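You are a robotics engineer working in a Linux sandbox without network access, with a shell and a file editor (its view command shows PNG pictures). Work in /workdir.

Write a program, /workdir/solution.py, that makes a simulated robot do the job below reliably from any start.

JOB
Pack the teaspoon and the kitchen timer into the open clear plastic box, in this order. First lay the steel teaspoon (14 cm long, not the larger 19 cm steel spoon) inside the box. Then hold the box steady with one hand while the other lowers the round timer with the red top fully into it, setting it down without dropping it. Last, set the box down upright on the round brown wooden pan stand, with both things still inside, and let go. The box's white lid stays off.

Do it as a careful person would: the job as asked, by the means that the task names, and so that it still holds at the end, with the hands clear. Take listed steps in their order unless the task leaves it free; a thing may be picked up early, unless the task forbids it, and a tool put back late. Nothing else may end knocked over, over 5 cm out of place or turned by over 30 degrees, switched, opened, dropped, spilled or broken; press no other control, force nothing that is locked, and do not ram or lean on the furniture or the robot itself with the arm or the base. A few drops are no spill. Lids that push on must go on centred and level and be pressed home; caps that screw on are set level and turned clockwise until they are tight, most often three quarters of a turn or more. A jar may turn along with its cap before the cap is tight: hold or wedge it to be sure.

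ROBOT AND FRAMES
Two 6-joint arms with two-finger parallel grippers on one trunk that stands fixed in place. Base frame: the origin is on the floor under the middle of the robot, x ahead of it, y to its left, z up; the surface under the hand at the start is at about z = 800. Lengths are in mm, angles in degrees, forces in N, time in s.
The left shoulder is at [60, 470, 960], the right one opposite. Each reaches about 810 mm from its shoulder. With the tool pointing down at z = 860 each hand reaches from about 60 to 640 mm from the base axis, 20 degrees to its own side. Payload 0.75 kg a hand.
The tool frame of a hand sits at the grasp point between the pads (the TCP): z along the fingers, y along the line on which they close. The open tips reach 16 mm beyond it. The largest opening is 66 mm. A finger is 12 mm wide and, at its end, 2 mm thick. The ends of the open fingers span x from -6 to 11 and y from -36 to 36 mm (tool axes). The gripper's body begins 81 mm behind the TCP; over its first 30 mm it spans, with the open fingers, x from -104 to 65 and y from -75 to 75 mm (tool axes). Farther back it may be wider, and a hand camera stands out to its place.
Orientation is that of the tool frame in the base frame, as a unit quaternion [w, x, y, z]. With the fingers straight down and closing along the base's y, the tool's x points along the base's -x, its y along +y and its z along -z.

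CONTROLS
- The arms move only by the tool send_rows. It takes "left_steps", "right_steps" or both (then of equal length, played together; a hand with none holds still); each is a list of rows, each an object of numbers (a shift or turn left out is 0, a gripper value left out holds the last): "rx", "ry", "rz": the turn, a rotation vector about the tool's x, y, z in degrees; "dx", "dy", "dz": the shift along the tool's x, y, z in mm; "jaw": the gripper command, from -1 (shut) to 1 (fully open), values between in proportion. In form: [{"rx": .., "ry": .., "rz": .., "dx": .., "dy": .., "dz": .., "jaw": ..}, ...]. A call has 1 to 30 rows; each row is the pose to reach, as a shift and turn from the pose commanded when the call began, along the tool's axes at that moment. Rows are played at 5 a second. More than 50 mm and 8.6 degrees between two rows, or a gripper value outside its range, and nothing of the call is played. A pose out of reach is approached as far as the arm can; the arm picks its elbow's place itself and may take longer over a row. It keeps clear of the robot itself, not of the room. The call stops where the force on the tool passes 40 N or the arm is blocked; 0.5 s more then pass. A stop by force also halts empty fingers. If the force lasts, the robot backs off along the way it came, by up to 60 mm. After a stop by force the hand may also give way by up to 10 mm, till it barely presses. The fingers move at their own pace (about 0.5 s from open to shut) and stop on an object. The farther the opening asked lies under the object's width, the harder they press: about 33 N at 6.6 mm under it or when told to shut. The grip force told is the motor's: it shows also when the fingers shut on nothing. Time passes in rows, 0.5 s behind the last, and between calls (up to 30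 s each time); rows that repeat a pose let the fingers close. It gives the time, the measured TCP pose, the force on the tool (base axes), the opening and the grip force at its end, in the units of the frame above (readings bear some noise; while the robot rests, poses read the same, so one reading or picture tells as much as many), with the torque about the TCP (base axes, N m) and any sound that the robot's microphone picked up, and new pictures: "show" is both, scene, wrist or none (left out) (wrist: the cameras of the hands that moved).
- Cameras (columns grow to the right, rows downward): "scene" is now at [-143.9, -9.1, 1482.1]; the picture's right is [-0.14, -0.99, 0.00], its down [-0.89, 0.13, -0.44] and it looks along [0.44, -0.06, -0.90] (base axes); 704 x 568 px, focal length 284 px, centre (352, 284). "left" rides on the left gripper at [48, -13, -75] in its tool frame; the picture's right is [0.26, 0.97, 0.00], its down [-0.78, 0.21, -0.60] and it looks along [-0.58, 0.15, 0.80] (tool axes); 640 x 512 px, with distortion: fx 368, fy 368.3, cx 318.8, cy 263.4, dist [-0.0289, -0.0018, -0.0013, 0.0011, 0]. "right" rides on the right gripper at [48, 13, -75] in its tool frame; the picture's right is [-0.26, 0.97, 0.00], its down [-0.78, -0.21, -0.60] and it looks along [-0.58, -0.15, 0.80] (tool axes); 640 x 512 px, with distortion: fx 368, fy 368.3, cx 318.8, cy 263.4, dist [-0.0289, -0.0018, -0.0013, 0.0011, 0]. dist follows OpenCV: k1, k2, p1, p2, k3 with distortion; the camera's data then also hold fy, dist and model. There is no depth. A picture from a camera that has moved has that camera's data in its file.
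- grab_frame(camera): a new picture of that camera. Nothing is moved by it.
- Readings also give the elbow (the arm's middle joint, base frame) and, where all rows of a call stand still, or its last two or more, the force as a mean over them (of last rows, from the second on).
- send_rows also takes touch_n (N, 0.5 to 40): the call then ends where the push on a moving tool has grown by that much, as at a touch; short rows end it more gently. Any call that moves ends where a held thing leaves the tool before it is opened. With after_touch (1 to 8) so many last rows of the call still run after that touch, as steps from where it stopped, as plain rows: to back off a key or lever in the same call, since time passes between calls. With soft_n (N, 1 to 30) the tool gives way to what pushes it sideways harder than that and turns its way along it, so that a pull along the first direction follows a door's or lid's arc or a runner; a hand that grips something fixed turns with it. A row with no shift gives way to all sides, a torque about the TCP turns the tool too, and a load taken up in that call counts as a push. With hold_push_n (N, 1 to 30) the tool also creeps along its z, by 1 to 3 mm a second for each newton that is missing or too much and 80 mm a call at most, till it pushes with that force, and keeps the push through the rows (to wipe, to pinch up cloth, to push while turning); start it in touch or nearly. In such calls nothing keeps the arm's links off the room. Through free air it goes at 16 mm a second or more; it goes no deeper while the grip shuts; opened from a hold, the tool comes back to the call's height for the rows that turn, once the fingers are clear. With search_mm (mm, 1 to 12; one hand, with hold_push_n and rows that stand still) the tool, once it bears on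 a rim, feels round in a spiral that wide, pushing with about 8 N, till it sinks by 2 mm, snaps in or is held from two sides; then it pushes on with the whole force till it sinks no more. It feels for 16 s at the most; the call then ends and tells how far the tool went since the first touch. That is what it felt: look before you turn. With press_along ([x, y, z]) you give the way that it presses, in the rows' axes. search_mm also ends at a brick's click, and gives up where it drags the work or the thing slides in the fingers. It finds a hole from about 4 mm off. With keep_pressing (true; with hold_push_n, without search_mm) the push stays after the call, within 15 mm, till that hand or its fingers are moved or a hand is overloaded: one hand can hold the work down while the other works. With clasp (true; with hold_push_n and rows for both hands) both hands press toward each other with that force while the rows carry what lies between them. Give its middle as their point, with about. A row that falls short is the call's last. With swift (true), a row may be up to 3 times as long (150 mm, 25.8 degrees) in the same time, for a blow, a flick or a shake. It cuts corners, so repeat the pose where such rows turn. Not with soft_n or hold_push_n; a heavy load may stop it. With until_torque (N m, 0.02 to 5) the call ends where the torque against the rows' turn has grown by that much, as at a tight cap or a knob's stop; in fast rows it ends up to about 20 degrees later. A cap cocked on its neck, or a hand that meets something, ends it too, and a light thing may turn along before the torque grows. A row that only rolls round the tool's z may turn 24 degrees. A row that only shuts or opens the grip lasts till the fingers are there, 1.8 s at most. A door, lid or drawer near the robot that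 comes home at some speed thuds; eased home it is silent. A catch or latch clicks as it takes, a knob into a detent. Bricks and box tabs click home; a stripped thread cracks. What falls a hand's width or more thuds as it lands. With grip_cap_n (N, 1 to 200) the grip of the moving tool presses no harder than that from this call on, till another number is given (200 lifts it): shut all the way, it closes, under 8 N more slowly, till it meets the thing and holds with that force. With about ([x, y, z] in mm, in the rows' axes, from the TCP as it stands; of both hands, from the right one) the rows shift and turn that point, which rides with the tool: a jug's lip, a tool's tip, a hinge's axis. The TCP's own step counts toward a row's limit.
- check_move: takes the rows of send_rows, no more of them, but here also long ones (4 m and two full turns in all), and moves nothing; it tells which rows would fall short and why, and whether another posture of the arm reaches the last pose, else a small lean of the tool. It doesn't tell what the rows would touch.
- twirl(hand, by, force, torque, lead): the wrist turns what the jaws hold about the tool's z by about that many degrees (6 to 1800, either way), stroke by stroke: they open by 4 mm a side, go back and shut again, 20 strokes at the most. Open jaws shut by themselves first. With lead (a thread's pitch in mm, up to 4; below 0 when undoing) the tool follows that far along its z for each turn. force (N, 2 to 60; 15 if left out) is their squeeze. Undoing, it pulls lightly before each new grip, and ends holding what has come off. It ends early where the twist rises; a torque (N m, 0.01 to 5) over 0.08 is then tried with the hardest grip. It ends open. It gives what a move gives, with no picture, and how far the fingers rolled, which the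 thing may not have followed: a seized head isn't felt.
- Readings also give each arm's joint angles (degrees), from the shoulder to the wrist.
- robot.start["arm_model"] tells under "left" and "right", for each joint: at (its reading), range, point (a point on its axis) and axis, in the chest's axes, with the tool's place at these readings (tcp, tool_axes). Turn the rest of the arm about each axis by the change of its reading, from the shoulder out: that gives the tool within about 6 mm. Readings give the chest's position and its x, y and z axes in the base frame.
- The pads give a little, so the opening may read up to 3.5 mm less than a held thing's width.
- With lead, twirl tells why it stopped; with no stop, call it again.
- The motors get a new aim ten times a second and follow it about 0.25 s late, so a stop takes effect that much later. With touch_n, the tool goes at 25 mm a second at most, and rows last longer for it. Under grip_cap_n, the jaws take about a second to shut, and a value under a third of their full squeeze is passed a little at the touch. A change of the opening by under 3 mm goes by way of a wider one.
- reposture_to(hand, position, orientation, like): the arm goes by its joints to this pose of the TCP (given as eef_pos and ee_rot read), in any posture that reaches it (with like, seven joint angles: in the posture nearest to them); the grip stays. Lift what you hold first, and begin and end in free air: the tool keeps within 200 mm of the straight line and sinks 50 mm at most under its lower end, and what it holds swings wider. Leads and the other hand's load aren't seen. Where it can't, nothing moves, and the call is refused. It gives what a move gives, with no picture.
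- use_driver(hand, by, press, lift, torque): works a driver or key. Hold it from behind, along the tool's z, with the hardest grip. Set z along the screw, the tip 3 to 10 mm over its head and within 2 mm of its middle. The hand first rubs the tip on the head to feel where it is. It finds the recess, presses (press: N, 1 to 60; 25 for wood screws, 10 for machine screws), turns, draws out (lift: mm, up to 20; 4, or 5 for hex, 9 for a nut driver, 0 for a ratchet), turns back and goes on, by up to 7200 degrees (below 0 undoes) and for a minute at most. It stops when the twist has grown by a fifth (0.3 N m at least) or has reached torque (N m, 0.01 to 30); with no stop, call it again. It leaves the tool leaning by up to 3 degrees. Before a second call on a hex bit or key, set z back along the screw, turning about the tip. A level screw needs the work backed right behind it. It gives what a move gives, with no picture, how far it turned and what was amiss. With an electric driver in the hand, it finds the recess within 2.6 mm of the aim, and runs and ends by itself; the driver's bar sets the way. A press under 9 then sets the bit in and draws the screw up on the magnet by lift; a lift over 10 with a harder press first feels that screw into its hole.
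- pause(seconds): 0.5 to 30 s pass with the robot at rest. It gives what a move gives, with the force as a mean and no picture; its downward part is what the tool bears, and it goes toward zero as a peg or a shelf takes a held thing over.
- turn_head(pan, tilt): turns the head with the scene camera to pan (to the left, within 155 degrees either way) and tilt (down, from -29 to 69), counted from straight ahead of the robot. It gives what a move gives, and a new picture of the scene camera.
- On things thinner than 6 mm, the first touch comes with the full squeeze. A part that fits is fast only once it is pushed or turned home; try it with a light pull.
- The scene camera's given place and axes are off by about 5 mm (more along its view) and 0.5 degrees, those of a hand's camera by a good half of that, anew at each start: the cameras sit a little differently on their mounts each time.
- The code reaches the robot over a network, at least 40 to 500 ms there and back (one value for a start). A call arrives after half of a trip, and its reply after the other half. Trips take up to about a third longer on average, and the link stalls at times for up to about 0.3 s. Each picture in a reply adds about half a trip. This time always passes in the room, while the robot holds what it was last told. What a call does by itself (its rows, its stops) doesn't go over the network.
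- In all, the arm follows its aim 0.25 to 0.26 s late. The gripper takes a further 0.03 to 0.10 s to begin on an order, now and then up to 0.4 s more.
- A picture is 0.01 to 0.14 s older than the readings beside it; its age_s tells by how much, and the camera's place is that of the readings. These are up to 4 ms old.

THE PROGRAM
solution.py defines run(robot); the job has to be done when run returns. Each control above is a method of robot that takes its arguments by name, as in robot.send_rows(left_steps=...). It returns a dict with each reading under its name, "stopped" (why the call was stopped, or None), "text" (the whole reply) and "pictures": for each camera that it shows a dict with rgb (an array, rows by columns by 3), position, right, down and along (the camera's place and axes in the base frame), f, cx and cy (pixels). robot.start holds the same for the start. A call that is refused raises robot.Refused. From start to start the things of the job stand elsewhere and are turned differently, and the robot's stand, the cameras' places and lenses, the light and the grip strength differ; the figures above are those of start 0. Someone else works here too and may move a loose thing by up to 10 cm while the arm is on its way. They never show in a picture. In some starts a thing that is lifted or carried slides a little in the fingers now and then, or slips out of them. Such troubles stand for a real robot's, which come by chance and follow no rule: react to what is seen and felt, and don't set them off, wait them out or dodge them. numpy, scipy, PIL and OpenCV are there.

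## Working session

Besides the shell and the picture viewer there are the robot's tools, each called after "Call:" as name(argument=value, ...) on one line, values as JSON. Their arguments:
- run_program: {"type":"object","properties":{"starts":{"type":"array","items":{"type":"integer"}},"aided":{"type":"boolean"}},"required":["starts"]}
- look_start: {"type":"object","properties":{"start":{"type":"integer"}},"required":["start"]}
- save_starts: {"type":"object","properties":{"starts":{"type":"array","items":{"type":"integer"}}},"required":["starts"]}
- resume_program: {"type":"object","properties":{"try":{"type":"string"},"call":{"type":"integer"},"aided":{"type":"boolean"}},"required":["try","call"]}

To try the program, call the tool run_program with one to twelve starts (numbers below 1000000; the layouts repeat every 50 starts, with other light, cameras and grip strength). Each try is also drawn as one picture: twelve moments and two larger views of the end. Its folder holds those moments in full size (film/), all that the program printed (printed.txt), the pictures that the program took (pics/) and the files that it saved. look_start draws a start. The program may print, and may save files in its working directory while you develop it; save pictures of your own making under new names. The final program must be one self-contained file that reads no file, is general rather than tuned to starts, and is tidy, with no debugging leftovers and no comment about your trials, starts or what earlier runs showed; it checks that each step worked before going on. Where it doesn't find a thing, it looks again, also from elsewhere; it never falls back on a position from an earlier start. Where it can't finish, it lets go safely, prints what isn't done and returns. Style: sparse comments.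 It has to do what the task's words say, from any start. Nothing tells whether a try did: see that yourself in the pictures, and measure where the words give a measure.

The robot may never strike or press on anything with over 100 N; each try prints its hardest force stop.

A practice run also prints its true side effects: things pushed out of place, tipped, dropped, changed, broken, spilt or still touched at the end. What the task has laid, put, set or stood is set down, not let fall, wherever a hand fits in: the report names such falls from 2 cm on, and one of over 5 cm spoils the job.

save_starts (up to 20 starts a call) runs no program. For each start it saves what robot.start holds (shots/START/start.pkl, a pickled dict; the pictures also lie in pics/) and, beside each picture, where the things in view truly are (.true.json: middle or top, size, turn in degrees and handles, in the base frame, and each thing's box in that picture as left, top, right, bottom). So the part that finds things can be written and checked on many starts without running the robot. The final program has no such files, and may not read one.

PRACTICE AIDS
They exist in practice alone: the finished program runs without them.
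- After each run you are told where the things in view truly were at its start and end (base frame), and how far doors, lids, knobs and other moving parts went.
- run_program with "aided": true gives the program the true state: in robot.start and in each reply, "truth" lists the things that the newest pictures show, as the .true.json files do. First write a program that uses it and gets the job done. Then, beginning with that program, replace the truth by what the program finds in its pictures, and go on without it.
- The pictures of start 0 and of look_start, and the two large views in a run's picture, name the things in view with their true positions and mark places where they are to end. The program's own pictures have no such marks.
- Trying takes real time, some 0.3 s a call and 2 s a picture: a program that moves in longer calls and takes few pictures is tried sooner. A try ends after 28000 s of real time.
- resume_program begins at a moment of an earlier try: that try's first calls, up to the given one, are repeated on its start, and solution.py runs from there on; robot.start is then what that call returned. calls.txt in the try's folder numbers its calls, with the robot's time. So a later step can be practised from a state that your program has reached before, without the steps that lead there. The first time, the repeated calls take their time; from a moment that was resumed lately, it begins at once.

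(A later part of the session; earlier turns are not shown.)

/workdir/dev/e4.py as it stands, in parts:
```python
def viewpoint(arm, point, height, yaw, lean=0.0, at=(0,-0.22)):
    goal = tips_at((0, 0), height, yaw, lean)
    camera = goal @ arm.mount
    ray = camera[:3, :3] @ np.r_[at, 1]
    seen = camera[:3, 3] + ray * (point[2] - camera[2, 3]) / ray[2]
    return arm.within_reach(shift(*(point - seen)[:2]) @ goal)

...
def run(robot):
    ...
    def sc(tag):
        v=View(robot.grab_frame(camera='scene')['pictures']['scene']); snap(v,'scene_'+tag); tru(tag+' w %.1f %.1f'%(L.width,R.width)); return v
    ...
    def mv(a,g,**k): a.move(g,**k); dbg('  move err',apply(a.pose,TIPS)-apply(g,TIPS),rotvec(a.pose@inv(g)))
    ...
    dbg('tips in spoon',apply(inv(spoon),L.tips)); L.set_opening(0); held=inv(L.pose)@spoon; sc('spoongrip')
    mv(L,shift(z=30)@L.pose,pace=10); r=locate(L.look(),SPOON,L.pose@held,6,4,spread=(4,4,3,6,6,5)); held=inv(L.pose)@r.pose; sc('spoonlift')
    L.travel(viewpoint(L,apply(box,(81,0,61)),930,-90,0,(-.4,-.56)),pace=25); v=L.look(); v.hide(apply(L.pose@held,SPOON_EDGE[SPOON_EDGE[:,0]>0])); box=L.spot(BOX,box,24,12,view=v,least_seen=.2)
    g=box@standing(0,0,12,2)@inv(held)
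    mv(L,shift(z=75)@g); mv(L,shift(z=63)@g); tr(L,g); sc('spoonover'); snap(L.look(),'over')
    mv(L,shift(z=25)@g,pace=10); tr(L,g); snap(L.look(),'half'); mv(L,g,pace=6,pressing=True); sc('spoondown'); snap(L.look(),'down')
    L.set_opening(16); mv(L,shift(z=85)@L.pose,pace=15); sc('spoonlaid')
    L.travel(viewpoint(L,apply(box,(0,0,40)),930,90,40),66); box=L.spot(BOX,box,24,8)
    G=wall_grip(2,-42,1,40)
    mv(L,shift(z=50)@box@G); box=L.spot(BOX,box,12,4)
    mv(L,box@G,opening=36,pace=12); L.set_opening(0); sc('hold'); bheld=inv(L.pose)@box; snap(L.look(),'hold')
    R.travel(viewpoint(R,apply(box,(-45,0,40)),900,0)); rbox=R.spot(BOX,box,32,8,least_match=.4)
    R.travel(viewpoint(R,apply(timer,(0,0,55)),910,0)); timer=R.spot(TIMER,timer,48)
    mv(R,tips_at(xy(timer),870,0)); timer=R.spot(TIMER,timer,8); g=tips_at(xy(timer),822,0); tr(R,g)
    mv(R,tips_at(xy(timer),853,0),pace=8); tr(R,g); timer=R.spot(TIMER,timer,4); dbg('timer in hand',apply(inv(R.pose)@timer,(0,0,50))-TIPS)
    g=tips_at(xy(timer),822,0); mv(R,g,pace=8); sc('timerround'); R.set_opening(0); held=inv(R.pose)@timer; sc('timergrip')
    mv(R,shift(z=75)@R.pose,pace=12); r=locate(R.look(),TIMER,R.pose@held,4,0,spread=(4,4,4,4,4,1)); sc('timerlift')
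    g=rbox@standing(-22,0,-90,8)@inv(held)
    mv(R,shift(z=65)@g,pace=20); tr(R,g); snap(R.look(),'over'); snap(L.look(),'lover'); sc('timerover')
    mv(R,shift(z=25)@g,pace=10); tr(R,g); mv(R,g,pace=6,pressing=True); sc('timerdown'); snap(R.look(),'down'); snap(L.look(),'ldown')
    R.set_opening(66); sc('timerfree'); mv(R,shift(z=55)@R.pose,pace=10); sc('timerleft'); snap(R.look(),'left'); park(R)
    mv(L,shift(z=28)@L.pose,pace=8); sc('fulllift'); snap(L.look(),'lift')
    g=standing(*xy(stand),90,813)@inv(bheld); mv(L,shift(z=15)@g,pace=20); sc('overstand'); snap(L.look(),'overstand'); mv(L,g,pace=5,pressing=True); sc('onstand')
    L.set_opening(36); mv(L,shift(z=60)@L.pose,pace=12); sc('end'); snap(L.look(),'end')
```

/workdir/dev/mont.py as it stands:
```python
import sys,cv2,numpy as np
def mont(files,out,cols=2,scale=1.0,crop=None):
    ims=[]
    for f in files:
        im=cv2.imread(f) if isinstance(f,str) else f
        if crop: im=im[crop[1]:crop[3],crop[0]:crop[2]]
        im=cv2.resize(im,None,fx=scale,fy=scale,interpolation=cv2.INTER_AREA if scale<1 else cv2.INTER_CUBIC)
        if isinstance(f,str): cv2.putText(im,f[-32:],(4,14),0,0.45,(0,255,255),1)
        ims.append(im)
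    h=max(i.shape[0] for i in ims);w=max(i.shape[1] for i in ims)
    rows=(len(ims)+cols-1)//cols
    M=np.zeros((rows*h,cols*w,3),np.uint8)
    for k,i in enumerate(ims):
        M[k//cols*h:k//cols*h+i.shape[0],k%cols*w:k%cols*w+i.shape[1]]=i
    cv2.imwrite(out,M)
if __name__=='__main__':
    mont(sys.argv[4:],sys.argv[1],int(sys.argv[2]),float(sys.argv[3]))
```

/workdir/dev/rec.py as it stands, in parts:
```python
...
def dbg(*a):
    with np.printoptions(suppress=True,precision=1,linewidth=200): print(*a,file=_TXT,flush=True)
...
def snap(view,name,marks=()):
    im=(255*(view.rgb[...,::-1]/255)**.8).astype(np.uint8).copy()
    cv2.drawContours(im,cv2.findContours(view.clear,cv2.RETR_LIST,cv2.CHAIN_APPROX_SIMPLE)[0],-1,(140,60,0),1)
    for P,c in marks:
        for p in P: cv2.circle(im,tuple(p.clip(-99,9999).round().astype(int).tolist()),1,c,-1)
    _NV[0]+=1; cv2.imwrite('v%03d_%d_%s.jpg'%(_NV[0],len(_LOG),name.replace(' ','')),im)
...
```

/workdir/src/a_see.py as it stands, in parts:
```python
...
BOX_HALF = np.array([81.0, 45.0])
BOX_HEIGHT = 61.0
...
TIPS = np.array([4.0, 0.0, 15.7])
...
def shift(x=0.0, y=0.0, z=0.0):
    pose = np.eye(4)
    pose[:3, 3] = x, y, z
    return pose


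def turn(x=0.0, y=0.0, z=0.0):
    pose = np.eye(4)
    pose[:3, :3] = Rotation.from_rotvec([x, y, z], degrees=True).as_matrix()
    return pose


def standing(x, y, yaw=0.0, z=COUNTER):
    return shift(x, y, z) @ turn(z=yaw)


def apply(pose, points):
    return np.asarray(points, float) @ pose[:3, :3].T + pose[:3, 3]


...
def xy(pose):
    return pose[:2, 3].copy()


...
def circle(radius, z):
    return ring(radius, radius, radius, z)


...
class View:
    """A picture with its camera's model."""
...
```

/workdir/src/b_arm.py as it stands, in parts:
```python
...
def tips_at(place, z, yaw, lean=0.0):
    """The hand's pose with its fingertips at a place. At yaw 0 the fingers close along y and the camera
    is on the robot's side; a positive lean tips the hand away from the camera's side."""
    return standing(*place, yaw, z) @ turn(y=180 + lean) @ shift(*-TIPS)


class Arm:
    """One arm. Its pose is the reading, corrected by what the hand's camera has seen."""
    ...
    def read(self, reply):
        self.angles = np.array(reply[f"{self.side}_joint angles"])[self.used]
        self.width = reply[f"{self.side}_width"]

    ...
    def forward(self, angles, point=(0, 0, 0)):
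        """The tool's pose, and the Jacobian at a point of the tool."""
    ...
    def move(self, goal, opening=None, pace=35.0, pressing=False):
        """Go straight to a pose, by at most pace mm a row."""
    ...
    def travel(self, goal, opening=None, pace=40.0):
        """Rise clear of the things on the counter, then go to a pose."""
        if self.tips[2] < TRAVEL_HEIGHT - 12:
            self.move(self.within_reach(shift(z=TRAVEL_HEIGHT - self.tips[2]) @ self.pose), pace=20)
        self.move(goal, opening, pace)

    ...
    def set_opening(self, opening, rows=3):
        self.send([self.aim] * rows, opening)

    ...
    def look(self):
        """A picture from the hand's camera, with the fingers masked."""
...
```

View /tmp/m.png

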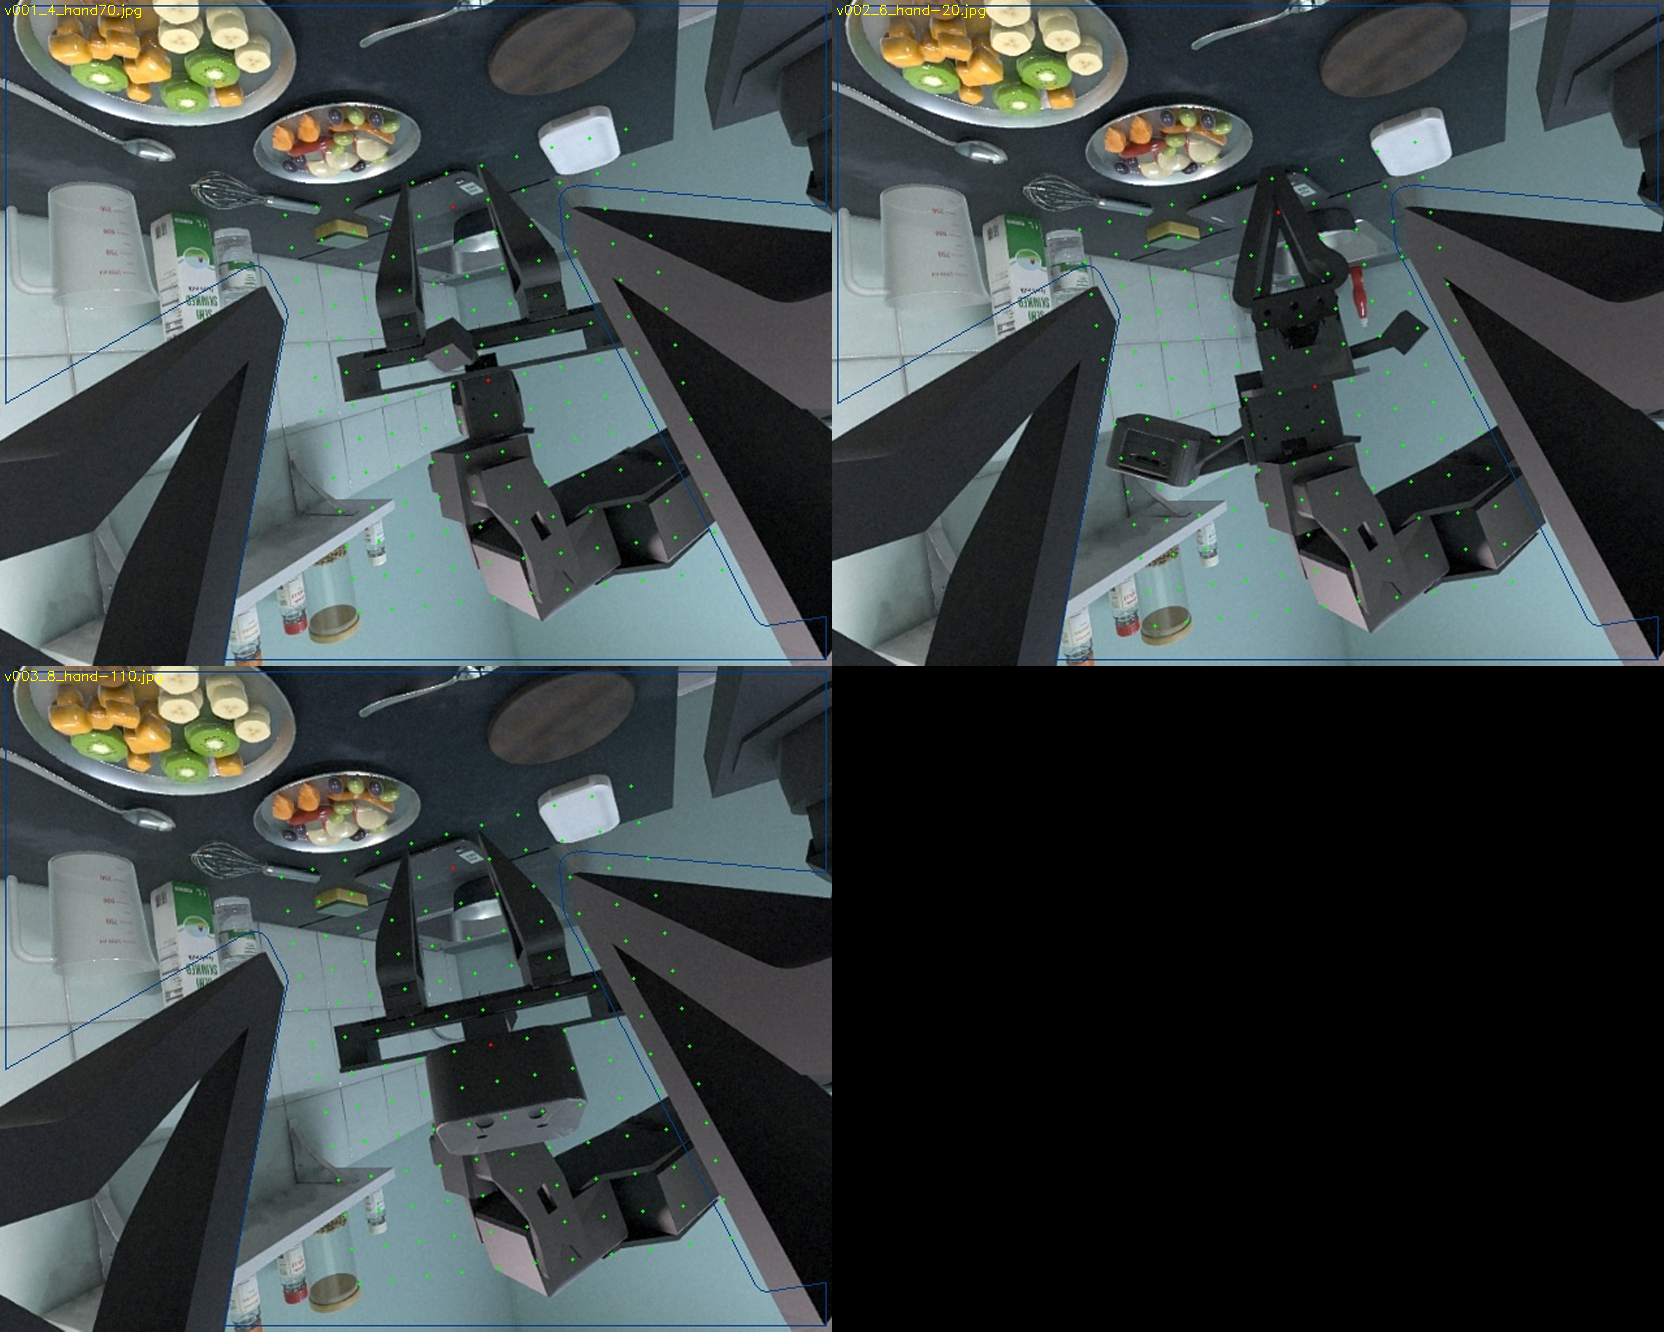

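```bash
cd /workdir
cat > dev/clear.py <<'E'
import sys,itertools; exec(open('/workdir/src/a_see.py').read()); exec(open('/workdir/src/b_arm.py').read())
from scipy.spatial import cKDTree
def boxpts(x,y,z,s=6):
    g=[np.linspace(a,b,max(2,int((b-a)/s)+1)) for a,b in (x,y,z)]
    P=np.stack(np.meshgrid(*g),-1).reshape(-1,3)
    return P[sum(np.isin(P[:,i],(g[i][0],g[i][-1])) for i in range(3))>0]
def fingers(w):
    P=[]
    for z in np.arange(16,-82,-3.):
        d=16-z; x0=max(-1-.357*d,-24); x1=min(9+.2*d,20)+(9 if -56<z<-38 else 0); y0=min(.097*d,6); y1=min(2+.44*d,26)
        for s in (1,-1): P+=[(x,s*(w/2+y),z) for x in np.linspace(x0,x1,5) for y in (y0,y1)]
    return np.array(P)
def hand(side,w):
    c=-13 if side=='l' else 13
    return np.vstack([fingers(w),boxpts((-19,19),(-75,75),(-105,-81)),boxpts((19,65),(c-12,c+12),(-96,-70)),boxpts((-55,32),(-17,17),(-140,-105)),boxpts((-104,-55),(-30,30),(-140,-98)),boxpts((-32,32),(-32,32),(-240,-140),10)])
def wall_grip(quarter, along, flip, lean, roll=8, depth=25):
    out = BOX_HALF[(quarter + 1) % 2] - 6.6
    return turn(z=90 * quarter) @ shift(along, out, BOX_HEIGHT - depth) @ turn(x=-roll) @ turn(z=180 * flip) @ turn(y=180 + lean) @ shift(*-TIPS)
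def inner_gap(P):
    P=P[P[:,2]<62]; t=(61-P[:,2])/59*5
    q=abs(P[:,:2])-np.c_[55+0*t,19+0*t]; d=norm(np.maximum(q,0),axis=1)+np.minimum(q.max(1),0)
    return (20.5-t-d).min()
if __name__=='__main__':
    B=standing(0,0,90,0); HL=hand('l',4); HR=hand('r',66); FR=fingers(66)
    Ls={}
    for lean,depth in ((25,18),(35,18),(35,14),(45,14),(50,12)):
        u=55-5*np.cos(np.radians(lean))-(depth+5*np.sin(np.radians(lean)))*np.tan(np.radians(lean+20))
        Ls['far l%d d%d u%d'%(lean,depth,u)]=B@wall_grip(2,-u,1,lean,8,depth); Ls['near l%d d%d u%d'%(lean,depth,u)]=B@wall_grip(0,u,0,lean,8,depth)
    for flip in (0,1):
        for lean in (30,-38):
            Ls['end f%d l%d'%(flip,lean)]=B@wall_grip(3,-10*np.sign(lean)*(1-2*flip),flip,lean,8,18)
    for n,Lp in Ls.items():
        T=cKDTree(apply(Lp,HL)); res=[]
        for yaw,lean,roll,u in itertools.product((-20,-10,0,10,20),(-25,-15,0,15),(0,7),(-12,-17,-22)):
            Rp=shift(0,u,8)@turn(x=roll)@tips_at((0,0),23,yaw,lean)
            gap=min(inner_gap(apply(inv(B)@shift(z=z)@Rp,FR)) for z in (0,15))
            if gap<3: continue
            c=min(T.query(apply(shift(z=z)@Rp,HR),distance_upper_bound=80)[0].min() for z in (0,20,40,65))
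            ct=min(T.query(apply(shift(0,u,8+z),circle(31,0)))[0].min() for z in range(30,130,10))
            res.append((round(c),round(gap,1),round(ct),yaw,lean,roll,u))
        res.sort(reverse=True); print(n,np.round(Lp[:3,2],1)); print('    ',[tuple(map(float,r)) for r in res[:2]],'plain',[tuple(map(float,r)) for r in res if r[3]==0 and r[4]==0][:2])
E
time python3 dev/clear.py | sed 's/\.0//g'
```

```text
far l25 d18 u30 [-0.1 -0.4 -0.9]
     [(5, 3.8, 26, 0, -15, 0, -22), (3, 7.7, 17, 0, -25, 0, -12)] plain [(1, 15.3, 17, 0, 0, 0, -12), (1, 10.3, 21, 0, 0, 0, -17)]
near l25 d18 u30 [ 0.1 -0.4 -0.9]
     [(4, 3.5, 17, -10, 0, 7, -12), (3, 5.3, 24, 0, 0, 0, -22)] plain [(3, 5.3, 24, 0, 0, 0, -22), (2, 5.8, 17, 0, 0, 7, -12)]
far l35 d18 u21 [-0.1 -0.6 -0.8]
     [(8, 6.2, 18, 10, -15, 0, -17), (8, 3.8, 21, 0, -15, 0, -22)] plain [(3, 5.3, 21, 0, 0, 0, -22), (2, 5.8, 14, 0, 0, 7, -12)]
near l35 d18 u21 [ 0.1 -0.6 -0.8]
     [(7, 5.6, 18, 0, 15, 0, -17), (7, 3.8, 18, -10, 15, 0, -17)] plain [(2, 10.3, 18, 0, 0, 0, -17), (2, 5.8, 14, 0, 0, 7, -12)]
far l35 d14 u26 [-0.1 -0.6 -0.8]
     [(12, 3.7, 22, 0, -25, 0, -17), (11, 6.2, 22, 10, -15, 0, -17)] plain [(3, 10.3, 22, 0, 0, 0, -17), (3, 5.8, 18, 0, 0, 7, -12)]
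near l35 d14 u26 [ 0.1 -0.6 -0.8]
     [(12, 3.8, 22, -10, 15, 0, -17), (10, 5.6, 22, 0, 15, 0, -17)] plain [(3, 10.3, 22, 0, 0, 0, -17), (3, 5.8, 18, 0, 0, 7, -12)]
far l45 d14 u13 [-0.1 -0.7 -0.7]
     [(16, 6.2, 14, 10, -15, 0, -17), (14, 3.7, 14, 0, -25, 0, -17)] plain [(2, 10.3, 14, 0, 0, 0, -17), (2, 5.8, 11, 0, 0, 7, -12)]
near l45 d14 u13 [ 0.1 -0.7 -0.7]
     [(17, 3.8, 14, -10, 15, 0, -17), (12, 4.6, 11, -10, 15, 0, -12)] plain [(3, 10.3, 14, 0, 0, 0, -17), (3, 5.8, 11, 0, 0, 7, -12)]
far l50 d12 u8 [-0.1 -0.8 -0.6]
     [(16, 6.2, 11, 10, -15, 0, -17), (15, 3.7, 11, 0, -25, 0, -17)] plain [(2, 10.3, 11, 0, 0, 0, -17), (2, 5.8, 8, 0, 0, 7, -12)]
near l50 d12 u8 [ 0.1 -0.8 -0.6]
     [(18, 3.8, 11, -10, 15, 0, -17), (13, 4.6, 8, -10, 15, 0, -12)] plain [(3, 10.3, 11, 0, 0, 0, -17), (3, 5.8, 8, 0, 0, 7, -12)]
end f0 l30 [-0.5 -0.1 -0.9]
     [(7, 3.8, 20, 0, -15, 0, -22), (6, 5.1, 20, -10, -15, 0, -22)] plain [(2, 5.8, 15, 0, 0, 7, -12), (1, 15.3, 15, 0, 0, 0, -12)]
end f0 l-38 [ 0.6 -0.1 -0.8]
     [(6, 5.8, 17, 0, 0, 7, -12), (6, 5.3, 22, 0, 0, 0, -22)] plain [(6, 5.8, 17, 0, 0, 7, -12), (6, 5.3, 22, 0, 0, 0, -22)]
end f1 l30 [ 0.5 -0.1 -0.9]
     [(4, 5.6, 17, 0, 15, 0, -17), (4, 4.4, 15, 10, 15, 0, -12)] plain [(1, 15.3, 15, 0, 0, 0, -12), (1, 10.3, 17, 0, 0, 0, -17)]
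end f1 l-38 [-0.6 -0.1 -0.8]
     [(8, 5.1, 22, -10, -15, 0, -22), (8, 3.7, 19, 0, -25, 0, -17)] plain [(4, 5.8, 17, 0, 0, 7, -12), (3, 5.3, 22, 0, 0, 0, -22)]
real	0m5.249s
user	0m5.386s
sys	0m0.030s
```

```bash
cd /workdir && cat > /tmp/t.py <<'E'
__name__='x'; exec(open('/workdir/dev/clear.py').read())
B=standing(0,0,90,0); HL=hand('l',4); HR=hand('r',66)
Lp=B@wall_grip(2,-13,1,45,8,14); T=cKDTree(apply(Lp,HL)); print(apply(Lp,TIPS))
Rp=shift(0,-22,8)@tips_at((0,0),23,0,0)
for z in (0,20,40,65):
    d,i=T.query(apply(shift(z=z)@Rp,HR)); k=d.argmin(); print(z,d[k],HR[k],HL[i[k]],apply(Lp,HL[i[k]]))
E
python3 /tmp/t.py
```

```text
[38.4 13.  47. ]
0 1.199701802947772 [-18.136  56.12  -32.   ] [  8.687  19.84  -20.   ] [22.72757602 34.9295026  78.04119217]
20 3.5282191422980533 [-15.994  53.48  -26.   ] [ 18.   23.8 -29. ] [20.60830125 34.70817818 91.41554295]
40 5.495953750093471 [-14.923  52.16  -23.   ] [ 29.  28. -41.] [ 18.71261096  35.41528496 108.10525111]
65 16.914244353642832 [-8.497 44.24  -5.   ] [ 29.  28. -41.] [ 18.71261096  35.41528496 108.10525111]
```

```bash
cd /workdir && cat > dev/clear2.py <<'E'
__name__='x'; exec(open('/workdir/dev/clear.py').read())
from scipy.optimize import differential_evolution
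B=standing(0,0,90,0); HL=hand('l',4); HR=hand('r',66); FR=fingers(66); TL=cKDTree(HL); HR=HR[HR[:,1]>-5]; C=circle(31,0)[::4]
def left(q,flip,lean,depth):
    half=(55,19)[q%2]; a=np.radians(abs(lean)); u=half-5*np.cos(a)-(depth+5*np.sin(a))*np.tan(a+np.radians(20 if lean>0 else 11))
    u=max(u,-half+4)
    return B@wall_grip(q,u*np.sign(lean)*(1-2*flip),flip,lean,8,depth),u
def ev(Lp,yaw,lean,roll,u,zt):
    Rp=shift(0,u,8)@turn(x=roll)@tips_at((0,0),zt,yaw,lean)
    gap=min(inner_gap(apply(inv(B)@shift(z=z)@Rp,FR)) for z in (0,5))
    P=np.vstack([apply(inv(Lp)@shift(z=z)@Rp,HR) for z in (0,20,40,62)]+[apply(inv(Lp)@shift(0,u,8+z),C) for z in range(30,130,10)])
    return min(TL.query(P,distance_upper_bound=60)[0].min(),60),gap
if 1:
  for zt in (25,42):
    for name,q,flip,sg in (('far camup',2,1,1),('far camdown',2,0,-1),('near camup',0,0,1),('near camdown',0,1,-1),('end>far camup',3,0,1),('end>near camdown',3,0,-1),('end>near camup',3,1,1),('end>far camdown',3,1,-1)):
        def f(p):
            c,g=ev(left(q,flip,sg*p[0],15)[0],*p[1:],zt); return -(c-5*max(0,5-g))
        r=differential_evolution(f,[(1,50 if q!=3 else (38 if sg>0 else 46)),(-50,50),(-35,35),(0,8),(-34,-5)],maxiter=14,popsize=8,seed=1,polish=False)
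        Lp,u=left(q,flip,sg*r.x[0],15); print(zt,name,'u0 %d'%u,'[lean | yaw lean roll u]',r.x.round(),np.round(ev(Lp,*r.x[1:],zt),1),flush=True)
E
time python3 dev/clear2.py
```

```text
25 far camup u0 22 [lean | yaw lean roll u] [ 38.   9. -17.   3. -14.] [17.1  5.2]
25 far camdown u0 19 [lean | yaw lean roll u] [ 49.   5. -22.   1. -16.] [17.1  5. ]
25 near camup u0 23 [lean | yaw lean roll u] [ 37.  -7.  14.   3. -14.] [16.   5.5]
25 near camdown u0 21 [lean | yaw lean roll u] [ 47.  -9.  12.   2. -16.] [17.8  5.2]
25 end>far camup u0 -8 [lean | yaw lean roll u] [ 32.  -3. -14.   8. -11.] [16.1  5. ]
25 end>near camdown u0 -7 [lean | yaw lean roll u] [ 40.   4.   9.   6. -13.] [16.7  4.9]
25 end>near camup u0 -9 [lean | yaw lean roll u] [ 33.   3.   9.   6. -11.] [12.9  7. ]
25 end>far camdown u0 -8 [lean | yaw lean roll u] [ 41.   9. -25.   3. -12.] [21.3  5.3]
42 far camup u0 33 [lean | yaw lean roll u] [ 24.  40. -20.   3. -25.] [31.3  5.1]
42 far camdown u0 31 [lean | yaw lean roll u] [ 36.  -5. -30.   7. -17.] [25.  5.]
42 near camup u0 29 [lean | yaw lean roll u] [ 30.  -5.  32.   0. -24.] [29.8  5.7]
42 near camdown u0 32 [lean | yaw lean roll u] [ 34.  -8.  35.   0. -22.] [31.3  5. ]
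42 end>far camup u0 -4 [lean | yaw lean roll u] [ 28.  27. -23.   1. -26.] [26.   5.5]
42 end>near camdown u0 -11 [lean | yaw lean roll u] [ 44.   1.  29.   0. -26.] [26.4  6.6]
42 end>near camup u0 -12 [lean | yaw lean roll u] [ 36.  -4.  27.   1. -25.] [24.1  5.5]
42 end>far camdown u0 -11 [lean | yaw lean roll u] [ 44.  34. -20.   0. -28.] [28.3  6. ]
real	0m42.731s
user	0m42.746s
sys	0m0.072s
```

```bash
cd /workdir && cat > dev/e6.py <<'E'


def wall_grip(quarter, along, flip, lean, roll=8, depth=25):
    out = BOX_HALF[(quarter + 1) % 2] - 6.6
    return turn(z=90 * quarter) @ shift(along, out, BOX_HEIGHT - depth) @ turn(x=-roll) @ turn(z=180 * flip) @ turn(y=180 + lean) @ shift(*-TIPS)
def run(robot):
    L,R=A=[Arm(robot,h) for h in ('left','right')]
    B=standing(320,0,90,920)
    def probe(tag,step=5,n=30):
        d=R.forward(R.aim)[0][:3,:3].T@np.array([0,1.,0])
        r=robot.check_move(right_steps=[dict(zip(('dx','dy','dz'),(d*step*(i+1)).tolist())) for i in range(n)])
        dbg(tag,'R aim tips',apply(R.forward(R.aim)[0],TIPS),'R tips',R.tips,'L tips',L.tips,list(r))
    L.move(B@wall_grip(2,-22,1,38,8,15),0)
    R.move(shift(320,-114,928)@turn(x=3)@tips_at((0,0),25,9,-17),66); probe('far')
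    R.move(shift(320,-114,928)@tips_at((0,0),25,0,0),66); probe('plain')
    R.move(shift(320,-114,928)@turn(x=3)@tips_at((0,0),25,9,-17),66)
    for y in (-60,-40,-30,-20,-14):
        try: R.move(shift(320,y,928)@turn(x=3)@tips_at((0,0),25,9,-17),66,pace=8)
        except Setback as e: dbg(e)
        dbg(y,R.tips,L.tips)
    snap(L.look(),'l'); snap(R.look(),'r'); snap(View(robot.grab_frame(camera='scene')['pictures']['scene']),'s')
E
cat src/a_see.py src/b_arm.py dev/e6.py dev/rec.py > solution.py
```

```text
(no output)
```

Call:
run_program(starts=[4], aided=true)

```text
start 4: the program ran to its end; ended at 21 s after 14 calls; force stops 0; side effects: none; picture: runs/009_start4/film.png
truly, at the start (base frame, mm): teaspoon middle [415.0, 167.0, 807.0], turned 178.0 degrees; food box middle [326.0, 7.0, 830.0], turned -139.0 degrees; kitchen timer middle [440.0, -248.0, 817.0], turned 23.0 degrees; wooden pan stand middle [332.0, 300.0, 807.0], turned -156.0 degrees; dial middle [440.0, -248.0, 848.0], turned to 0.0 degrees (shut 0.0, open 355.0); banana slice middle [546.0, 18.0, 818.0], turned -41.0 degrees; banana slice middle [552.0, 97.0, 818.0], turned 30.0 degrees; banana slice middle [542.0, 63.0, 818.0], turned -84.0 degrees; banana slice middle [546.0, 19.0, 809.0], turned -35.0 degrees; banana slice middle [552.0, 97.0, 809.0], turned 21.0 degrees; banana slice middle [543.0, 61.0, 809.0], turned -76.0 degrees; black grape middle [537.0, 270.0, 812.0], turned -111.0 degrees; green grape middle [549.0, 248.0, 812.0], turned 82.0 degrees; green grape middle [532.0, 293.0, 812.0], turned -24.0 degrees; black grape middle [566.0, 232.0, 812.0], turned 69.0 degrees; spoilt banana slice middle [584.0, -10.0, 809.0], turned 96.0 degrees
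truly, at the end (base frame, mm): teaspoon middle [415.0, 167.0, 807.0], turned 178.0 degrees; food box middle [326.0, 7.0, 830.0], turned -139.0 degrees; kitchen timer middle [440.0, -248.0, 817.0], turned 23.0 degrees; wooden pan stand middle [332.0, 300.0, 807.0], turned -156.0 degrees; banana slice middle [542.0, 63.0, 818.0], turned -84.0 degrees; banana slice middle [546.0, 18.0, 818.0], turned -41.0 degrees; banana slice middle [543.0, 61.0, 809.0], turned -76.0 degrees; banana slice middle [546.0, 19.0, 809.0], turned -35.0 degrees; banana slice middle [552.0, 97.0, 818.0], turned 30.0 degrees; banana slice middle [552.0, 97.0, 809.0], turned 21.0 degrees; banana slice middle [577.0, 43.0, 816.0], turned -34.0 degrees; banana slice middle [573.0, 45.0, 808.0], turned -27.0 degrees; spoilt banana slice middle [584.0, -10.0, 809.0], turned 96.0 degrees; mango cube middle [604.0, 13.0, 825.0], turned -153.0 degrees; mango cube middle [608.0, 40.0, 826.0], turned 87.0 degrees; kiwi slice middle [593.0, 92.0, 813.0], turned 170.0 degrees
truly, parts that move: dial turns from 0 (shut) to 355 (open) degrees: 0 at the start, 0 to 0 on the way, 0 at the end
```

```bash
cd /workdir/runs/009_start4 && cat log.txt | cut -c1-900; python3 ../../dev/mont.py /tmp/m.png 3 0.8 v00*
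```

```text
  #3 check_move None ['every row is in reach']
far R aim tips [ 318.3 -117.   955.6] R tips [ 319.2 -117.6  948.4] L tips [358.6  24.7 960.7] ['stopped', 'text', 'every row is in reach', 'truth', 'pictures']
  #5 check_move None ['right hand would fall short: row 30 (row 30: the arm is stretched; short by 4.0 mm and 0.0 degrees; no clear posture reaches the last pose from here; it does with the tool turned by [11.0, -11.0, 0.0] degrees about the base axes)']
plain R aim tips [ 323.8 -109.4  954.1] R tips [ 321.3 -111.6  955.6] L tips [358.6  24.7 960.7] ['stopped', 'text', 'right hand would fall short', 'truth', 'pictures']
-60 [321.1 -60.6 954.5] [358.6  24.7 960.7]
-40 [319.5 -41.8 953. ] [358.6  24.7 960.7]
-30 [320.6 -31.6 952.6] [358.6  24.7 960.7]
-20 [320.5 -21.5 953.3] [358.6  24.7 960.7]
-14 [319.7 -14.6 952.7] [358.6  24.7 960.7]
```

```bash
cd /workdir
python3 - <<'E'
s=open('dev/e4.py').read()
s=s.replace("G=wall_grip(2,-42,1,40)","G=wall_grip(2,-27,1,38,10,17)")
s=s.replace("mv(L,box@G,opening=36,pace=12); L.set_opening(0); sc('hold')","mv(L,box@G,opening=26,pace=12); L.set_opening(0); sc('hold')")
s=s.replace("R.travel(viewpoint(R,apply(box,(-45,0,40)),900,0))","R.travel(viewpoint(R,apply(box,(-35,0,40)),910,9,-17))")
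s=s.replace("910,0)); timer","910,9,-17)); timer").replace("870,0)","875,9,-17)").replace("853,0)","855,9,-17)").replace("822,0)","824,9,-17)")
s=s.replace("standing(-22,0,-90,8)","standing(-16,0,-90,8)")
s=s.replace("held=inv(R.pose)@timer;","held=inv(R.pose)@standing(*xy(timer));")
open('dev/e4.py','w').write(s)
E
cat src/a_see.py src/b_arm.py dev/e4.py dev/rec.py > solution.py
```

```text
(no output)
```

Call:
run_program(starts=[4], aided=true)

```text
start 4: the program ran to its end; ended at 164 s after 114 calls; force stops 0; side effects: none; picture: runs/010_start4/film.png
truly, at the start (base frame, mm): teaspoon middle [415.0, 167.0, 807.0], turned 178.0 degrees; food box middle [326.0, 7.0, 830.0], turned -139.0 degrees; kitchen timer middle [440.0, -248.0, 817.0], turned 23.0 degrees; wooden pan stand middle [332.0, 300.0, 807.0], turned -156.0 degrees; dial middle [440.0, -248.0, 848.0], turned to 0.0 degrees (shut 0.0, open 355.0); banana slice middle [546.0, 18.0, 818.0], turned -41.0 degrees; banana slice middle [552.0, 97.0, 818.0], turned 30.0 degrees; banana slice middle [542.0, 63.0, 818.0], turned -84.0 degrees; banana slice middle [546.0, 19.0, 809.0], turned -35.0 degrees; banana slice middle [552.0, 97.0, 809.0], turned 21.0 degrees; banana slice middle [543.0, 61.0, 809.0], turned -76.0 degrees; black grape middle [537.0, 270.0, 812.0], turned -111.0 degrees; green grape middle [549.0, 248.0, 812.0], turned 82.0 degrees; green grape middle [532.0, 293.0, 812.0], turned -24.0 degrees; black grape middle [566.0, 232.0, 812.0], turned 69.0 degrees; spoilt banana slice middle [584.0, -10.0, 809.0], turned 96.0 degrees
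truly, at the end (base frame, mm): teaspoon middle [309.0, 295.0, 824.0], turned 86.0 degrees; food box middle [321.0, 293.0, 843.0], turned -93.0 degrees; kitchen timer middle [320.0, 278.0, 841.0], turned 18.0 degrees; wooden pan stand middle [332.0, 300.0, 806.0], turned -156.0 degrees; dial middle [326.0, 273.0, 871.0], turned to 1.0 degrees (shut 0.0, open 355.0); green grape middle [532.0, 293.0, 812.0], turned -24.0 degrees; black grape middle [537.0, 270.0, 812.0], turned -111.0 degrees; orange segment middle [554.0, 312.0, 811.0], turned 95.0 degrees; green grape middle [549.0, 248.0, 812.0], turned 82.0 degrees; orange segment middle [565.0, 263.0, 812.0], turned 141.0 degrees; lid middle [350.0, 549.0, 813.0], turned -90.0 degrees; apple wedge middle [584.0, 326.0, 813.0], turned -82.0 degrees; black grape middle [566.0, 232.0, 812.0], turned 69.0 degrees; green grape middle [590.0, 359.0, 812.0], turned -23.0 degrees; green grape middle [589.0, 278.0, 812.0], turned -51.0 degrees; green grape middle [608.0, 292.0, 812.0], turned 17.0 degrees
truly, parts that move: dial turns from 0 (shut) to 355 (open) degrees: 0 at the start, 0 to 1.2 on the way, 1 at the end; kitchen scale tare button slides from 0 (shut) to 2 (open) mm: -0 at the start, -0 to -0 on the way, -0 at the end; left burner knob turns from 0 (shut) to 140 (open) degrees: 0 at the start, 0 to 0 on the way, 0 at the end; left crockery cupboard door turns from 0 (shut) to 108 (open) degrees: 0 at the start, 0 to 0 on the way, 0 at the end; top drawer slides from 0 (shut) to 665 (open) mm: 0 at the start, 0 to 0 on the way, 0 at the end
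```

```bash
cd /workdir/runs/010_start4 && sed -n '/spoonlaid/,$p' log.txt | cut -c1-170; ls | grep jpg | sed -n '25,$p' | tr '\n' ' '
```

```text
TRUTH #52 spoonlaid w 15.9 66.0 | d box [319, 9, 830] y-88 t0 | spoon [317, 8, 811] y102 t13 | timer [440, -248, 817] y23 t0 0.0
  v023 #55 box m0.87 s0.85 d [ 0.8 -2.4 -0.  -0.   0.  -1.6] cam [ 0.1 -0.6  1.4 -0.2 -0.8 -0.6]
  move err [ 1.5 -0.3  5.9] [-0.3 -0.9  0.3]
  v024 #57 box m0.84 s0.66 d [ 1.3  0.1  0.   0.   0.  -0.4] cam [-0.1 -0.3  0.3 -0.  -0.6 -0.5]
  move err [-2.3  0.2 -1.7] [ 0.2  0.4 -0.3]
TRUTH #60 hold w 6.5 66.0 | d box [315, 12, 834] y-94 t3 | spoon [303, 13, 815] y85 t7 | timer [440, -248, 817] y23 t0 0.0
  v027 #63 box m0.50 s0.80 d [-13.3  -7.5   0.1  -0.   -0.   -5.9] cam [-0.8 -1.5 -1.7 -0.2  0.2  0.1]
  v028 #65 timer m1.00 s1.00 d [13.3 -8.2 -0.   0.   0.  -1.2] cam [ 0.4 -0.6  0.  -0.3 -0.1  0.6]
  move err [1.1 1.  3.2] [ 0.4 -0.3 -0.2]
  v029 #67 timer m1.00 s1.00 d [0.2 0.6 0.1 0.  0.  0.8] cam [ 0.3 -0.3 -1.1 -0.2 -0.   0.2]
  trim err [-0.2  0.  52.1] 3
  move err [-1.  -0.8 -1.9] [-0.1  0.1 -0.3]
  trim err [ 0.5 -0.2 29.2] 3
  v030 #75 timer m1.00 s0.98 d [ 0.9 -0.4  0.   0.   0.   0.3] cam [ 0.1 -0.1 -0.3 -0.1 -0.   0.2]
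timer in hand [ 0.6 -0.2  2.9]
  move err [ 0.1  0.8 -0.4] [-0.  -0.1 -0.1]
TRUTH #77 timerround w 6.5 66.0 | d box [316, 12, 834] y-93 t3 | spoon [304, 12, 815] y86 t7 | timer [440, -248, 817] y23 t0 0.0
TRUTH #79 timergrip w 6.5 60.8 | d box [316, 12, 834] y-93 t3 | spoon [304, 13, 815] y86 t7 | timer [440, -248, 817] y23 t0 -0.0
  move err [-0.1  1.1 -3.6] [-0.2  0.6  0.6]
  v033 #81 timer m1.00 s0.66 d [ 0.1  0.  -0.7 -0.   0.2 -0. ] cam [-0. -0.  0. -0. -0.  0.]
TRUTH #82 timerlift w 6.5 60.8 | d box [316, 12, 834] y-93 t3 | spoon [304, 12, 815] y86 t7 | timer [441, -247, 889] y24 t1 -0.0
  move err [ 3.5 -0.1  1. ] [ 0.4 -0.5 -0.1]
  trim err [-0.9  1.6 67.5] 3
TRUTH #89 timerover w 6.5 60.8 | d box [316, 12, 834] y-93 t3 | spoon [304, 12, 815] y86 t7 | timer [314, -3, 893] y20 t0 -0.0
  move err [-3.5 -1.1 -2.5] [-0.5  0.3  0. ]
  trim err [-0.1 -0.6 20.9] 2
  move err [2.2 2.7 8.4] [ 0.9 -0.6 -0.1]
TRUTH #94 timerdown w 6.5 60.8 | d box [316, 12, 831] y-93 t1 | spoon [305, 13, 812] y86 t18 | timer [317, -2, 834] y19 t1 0.0
TRUTH #98 timerfree w 6.5 66.0 | d box [315, 13, 831] y-93 t1 | spoon [303, 14, 811] y86 t6 | timer [314, 0, 829] y19 t16 0.4
  move err [0.4 2.  1.8] [ 0.5 -0.2  0.4]
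TRUTH #100 timerleft w 6.5 66.0 | d box [315, 13, 831] y-93 t1 | spoon [303, 14, 812] y86 t6 | timer [315, 1, 829] y19 t16 1.2
  move err [ 0.7  1.5 -9.4] [ 0.6  0.3 -0. ]
TRUTH #104 fulllift w 5.7 66.0 | d box [318, 14, 846] y-93 t5 | spoon [308, 15, 826] y86 t1 | timer [318, 1, 844] y19 t12 1.0
  move err [-1.7 -1.6 -1.9] [-0.9  0.8  0.2]
TRUTH #107 overstand w 5.7 66.0 | d box [317, 292, 856] y-95 t6 | spoon [306, 293, 836] y84 t2 | timer [315, 279, 855] y17 t11 1.0
  move err [1.1 0.4 6.1] [-0.2 -0.4  0.1]
TRUTH #110 onstand w 5.7 66.0 | d box [320, 294, 848] y-95 t6 | spoon [309, 295, 828] y85 t2 | timer [318, 280, 847] y17 t11 1.0
  move err [ 2.2 -0.6  5.1] [-0.3 -0.6  0.4]
TRUTH #113 end w 35.6 66.0 | d box [321, 293, 843] y-93 t0 | spoon [309, 295, 824] y86 t6 | timer [320, 278, 841] y18 t16 1.0
v025_60_scene_hold.jpg v026_61_hold.jpg v027_63_box.jpg v028_65_timer.jpg v029_67_timer.jpg v030_75_timer.jpg v031_77_scene_timerround.jpg v032_79_scene_timergrip.jpg v033_81_timer.jpg v034_82_scene_timerlift.jpg v035_87_over.jpg v036_88_lover.jpg v037_89_scene_timerover.jpg v038_94_scene_timerdown.jpg v039_95_down.jpg v040_96_ldown.jpg v041_98_scene_timerfree.jpg v042_100_scene_timerleft.jpg v043_101_left.jpg v044_104_scene_fulllift.jpg v045_105_lift.jpg v046_107_scene_overstand.jpg v047_108_overstand.jpg v048_110_scene_onstand.jpg v049_113_scene_end.jpg v050_114_end.jpg 
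```

```bash
cd /workdir/runs/010_start4 && python3 ../../dev/mont.py /tmp/m.png 3 0.8 v026* v027* v035* v036* v039* v040* v043* v047* v050*
```

```text
(no output)
```

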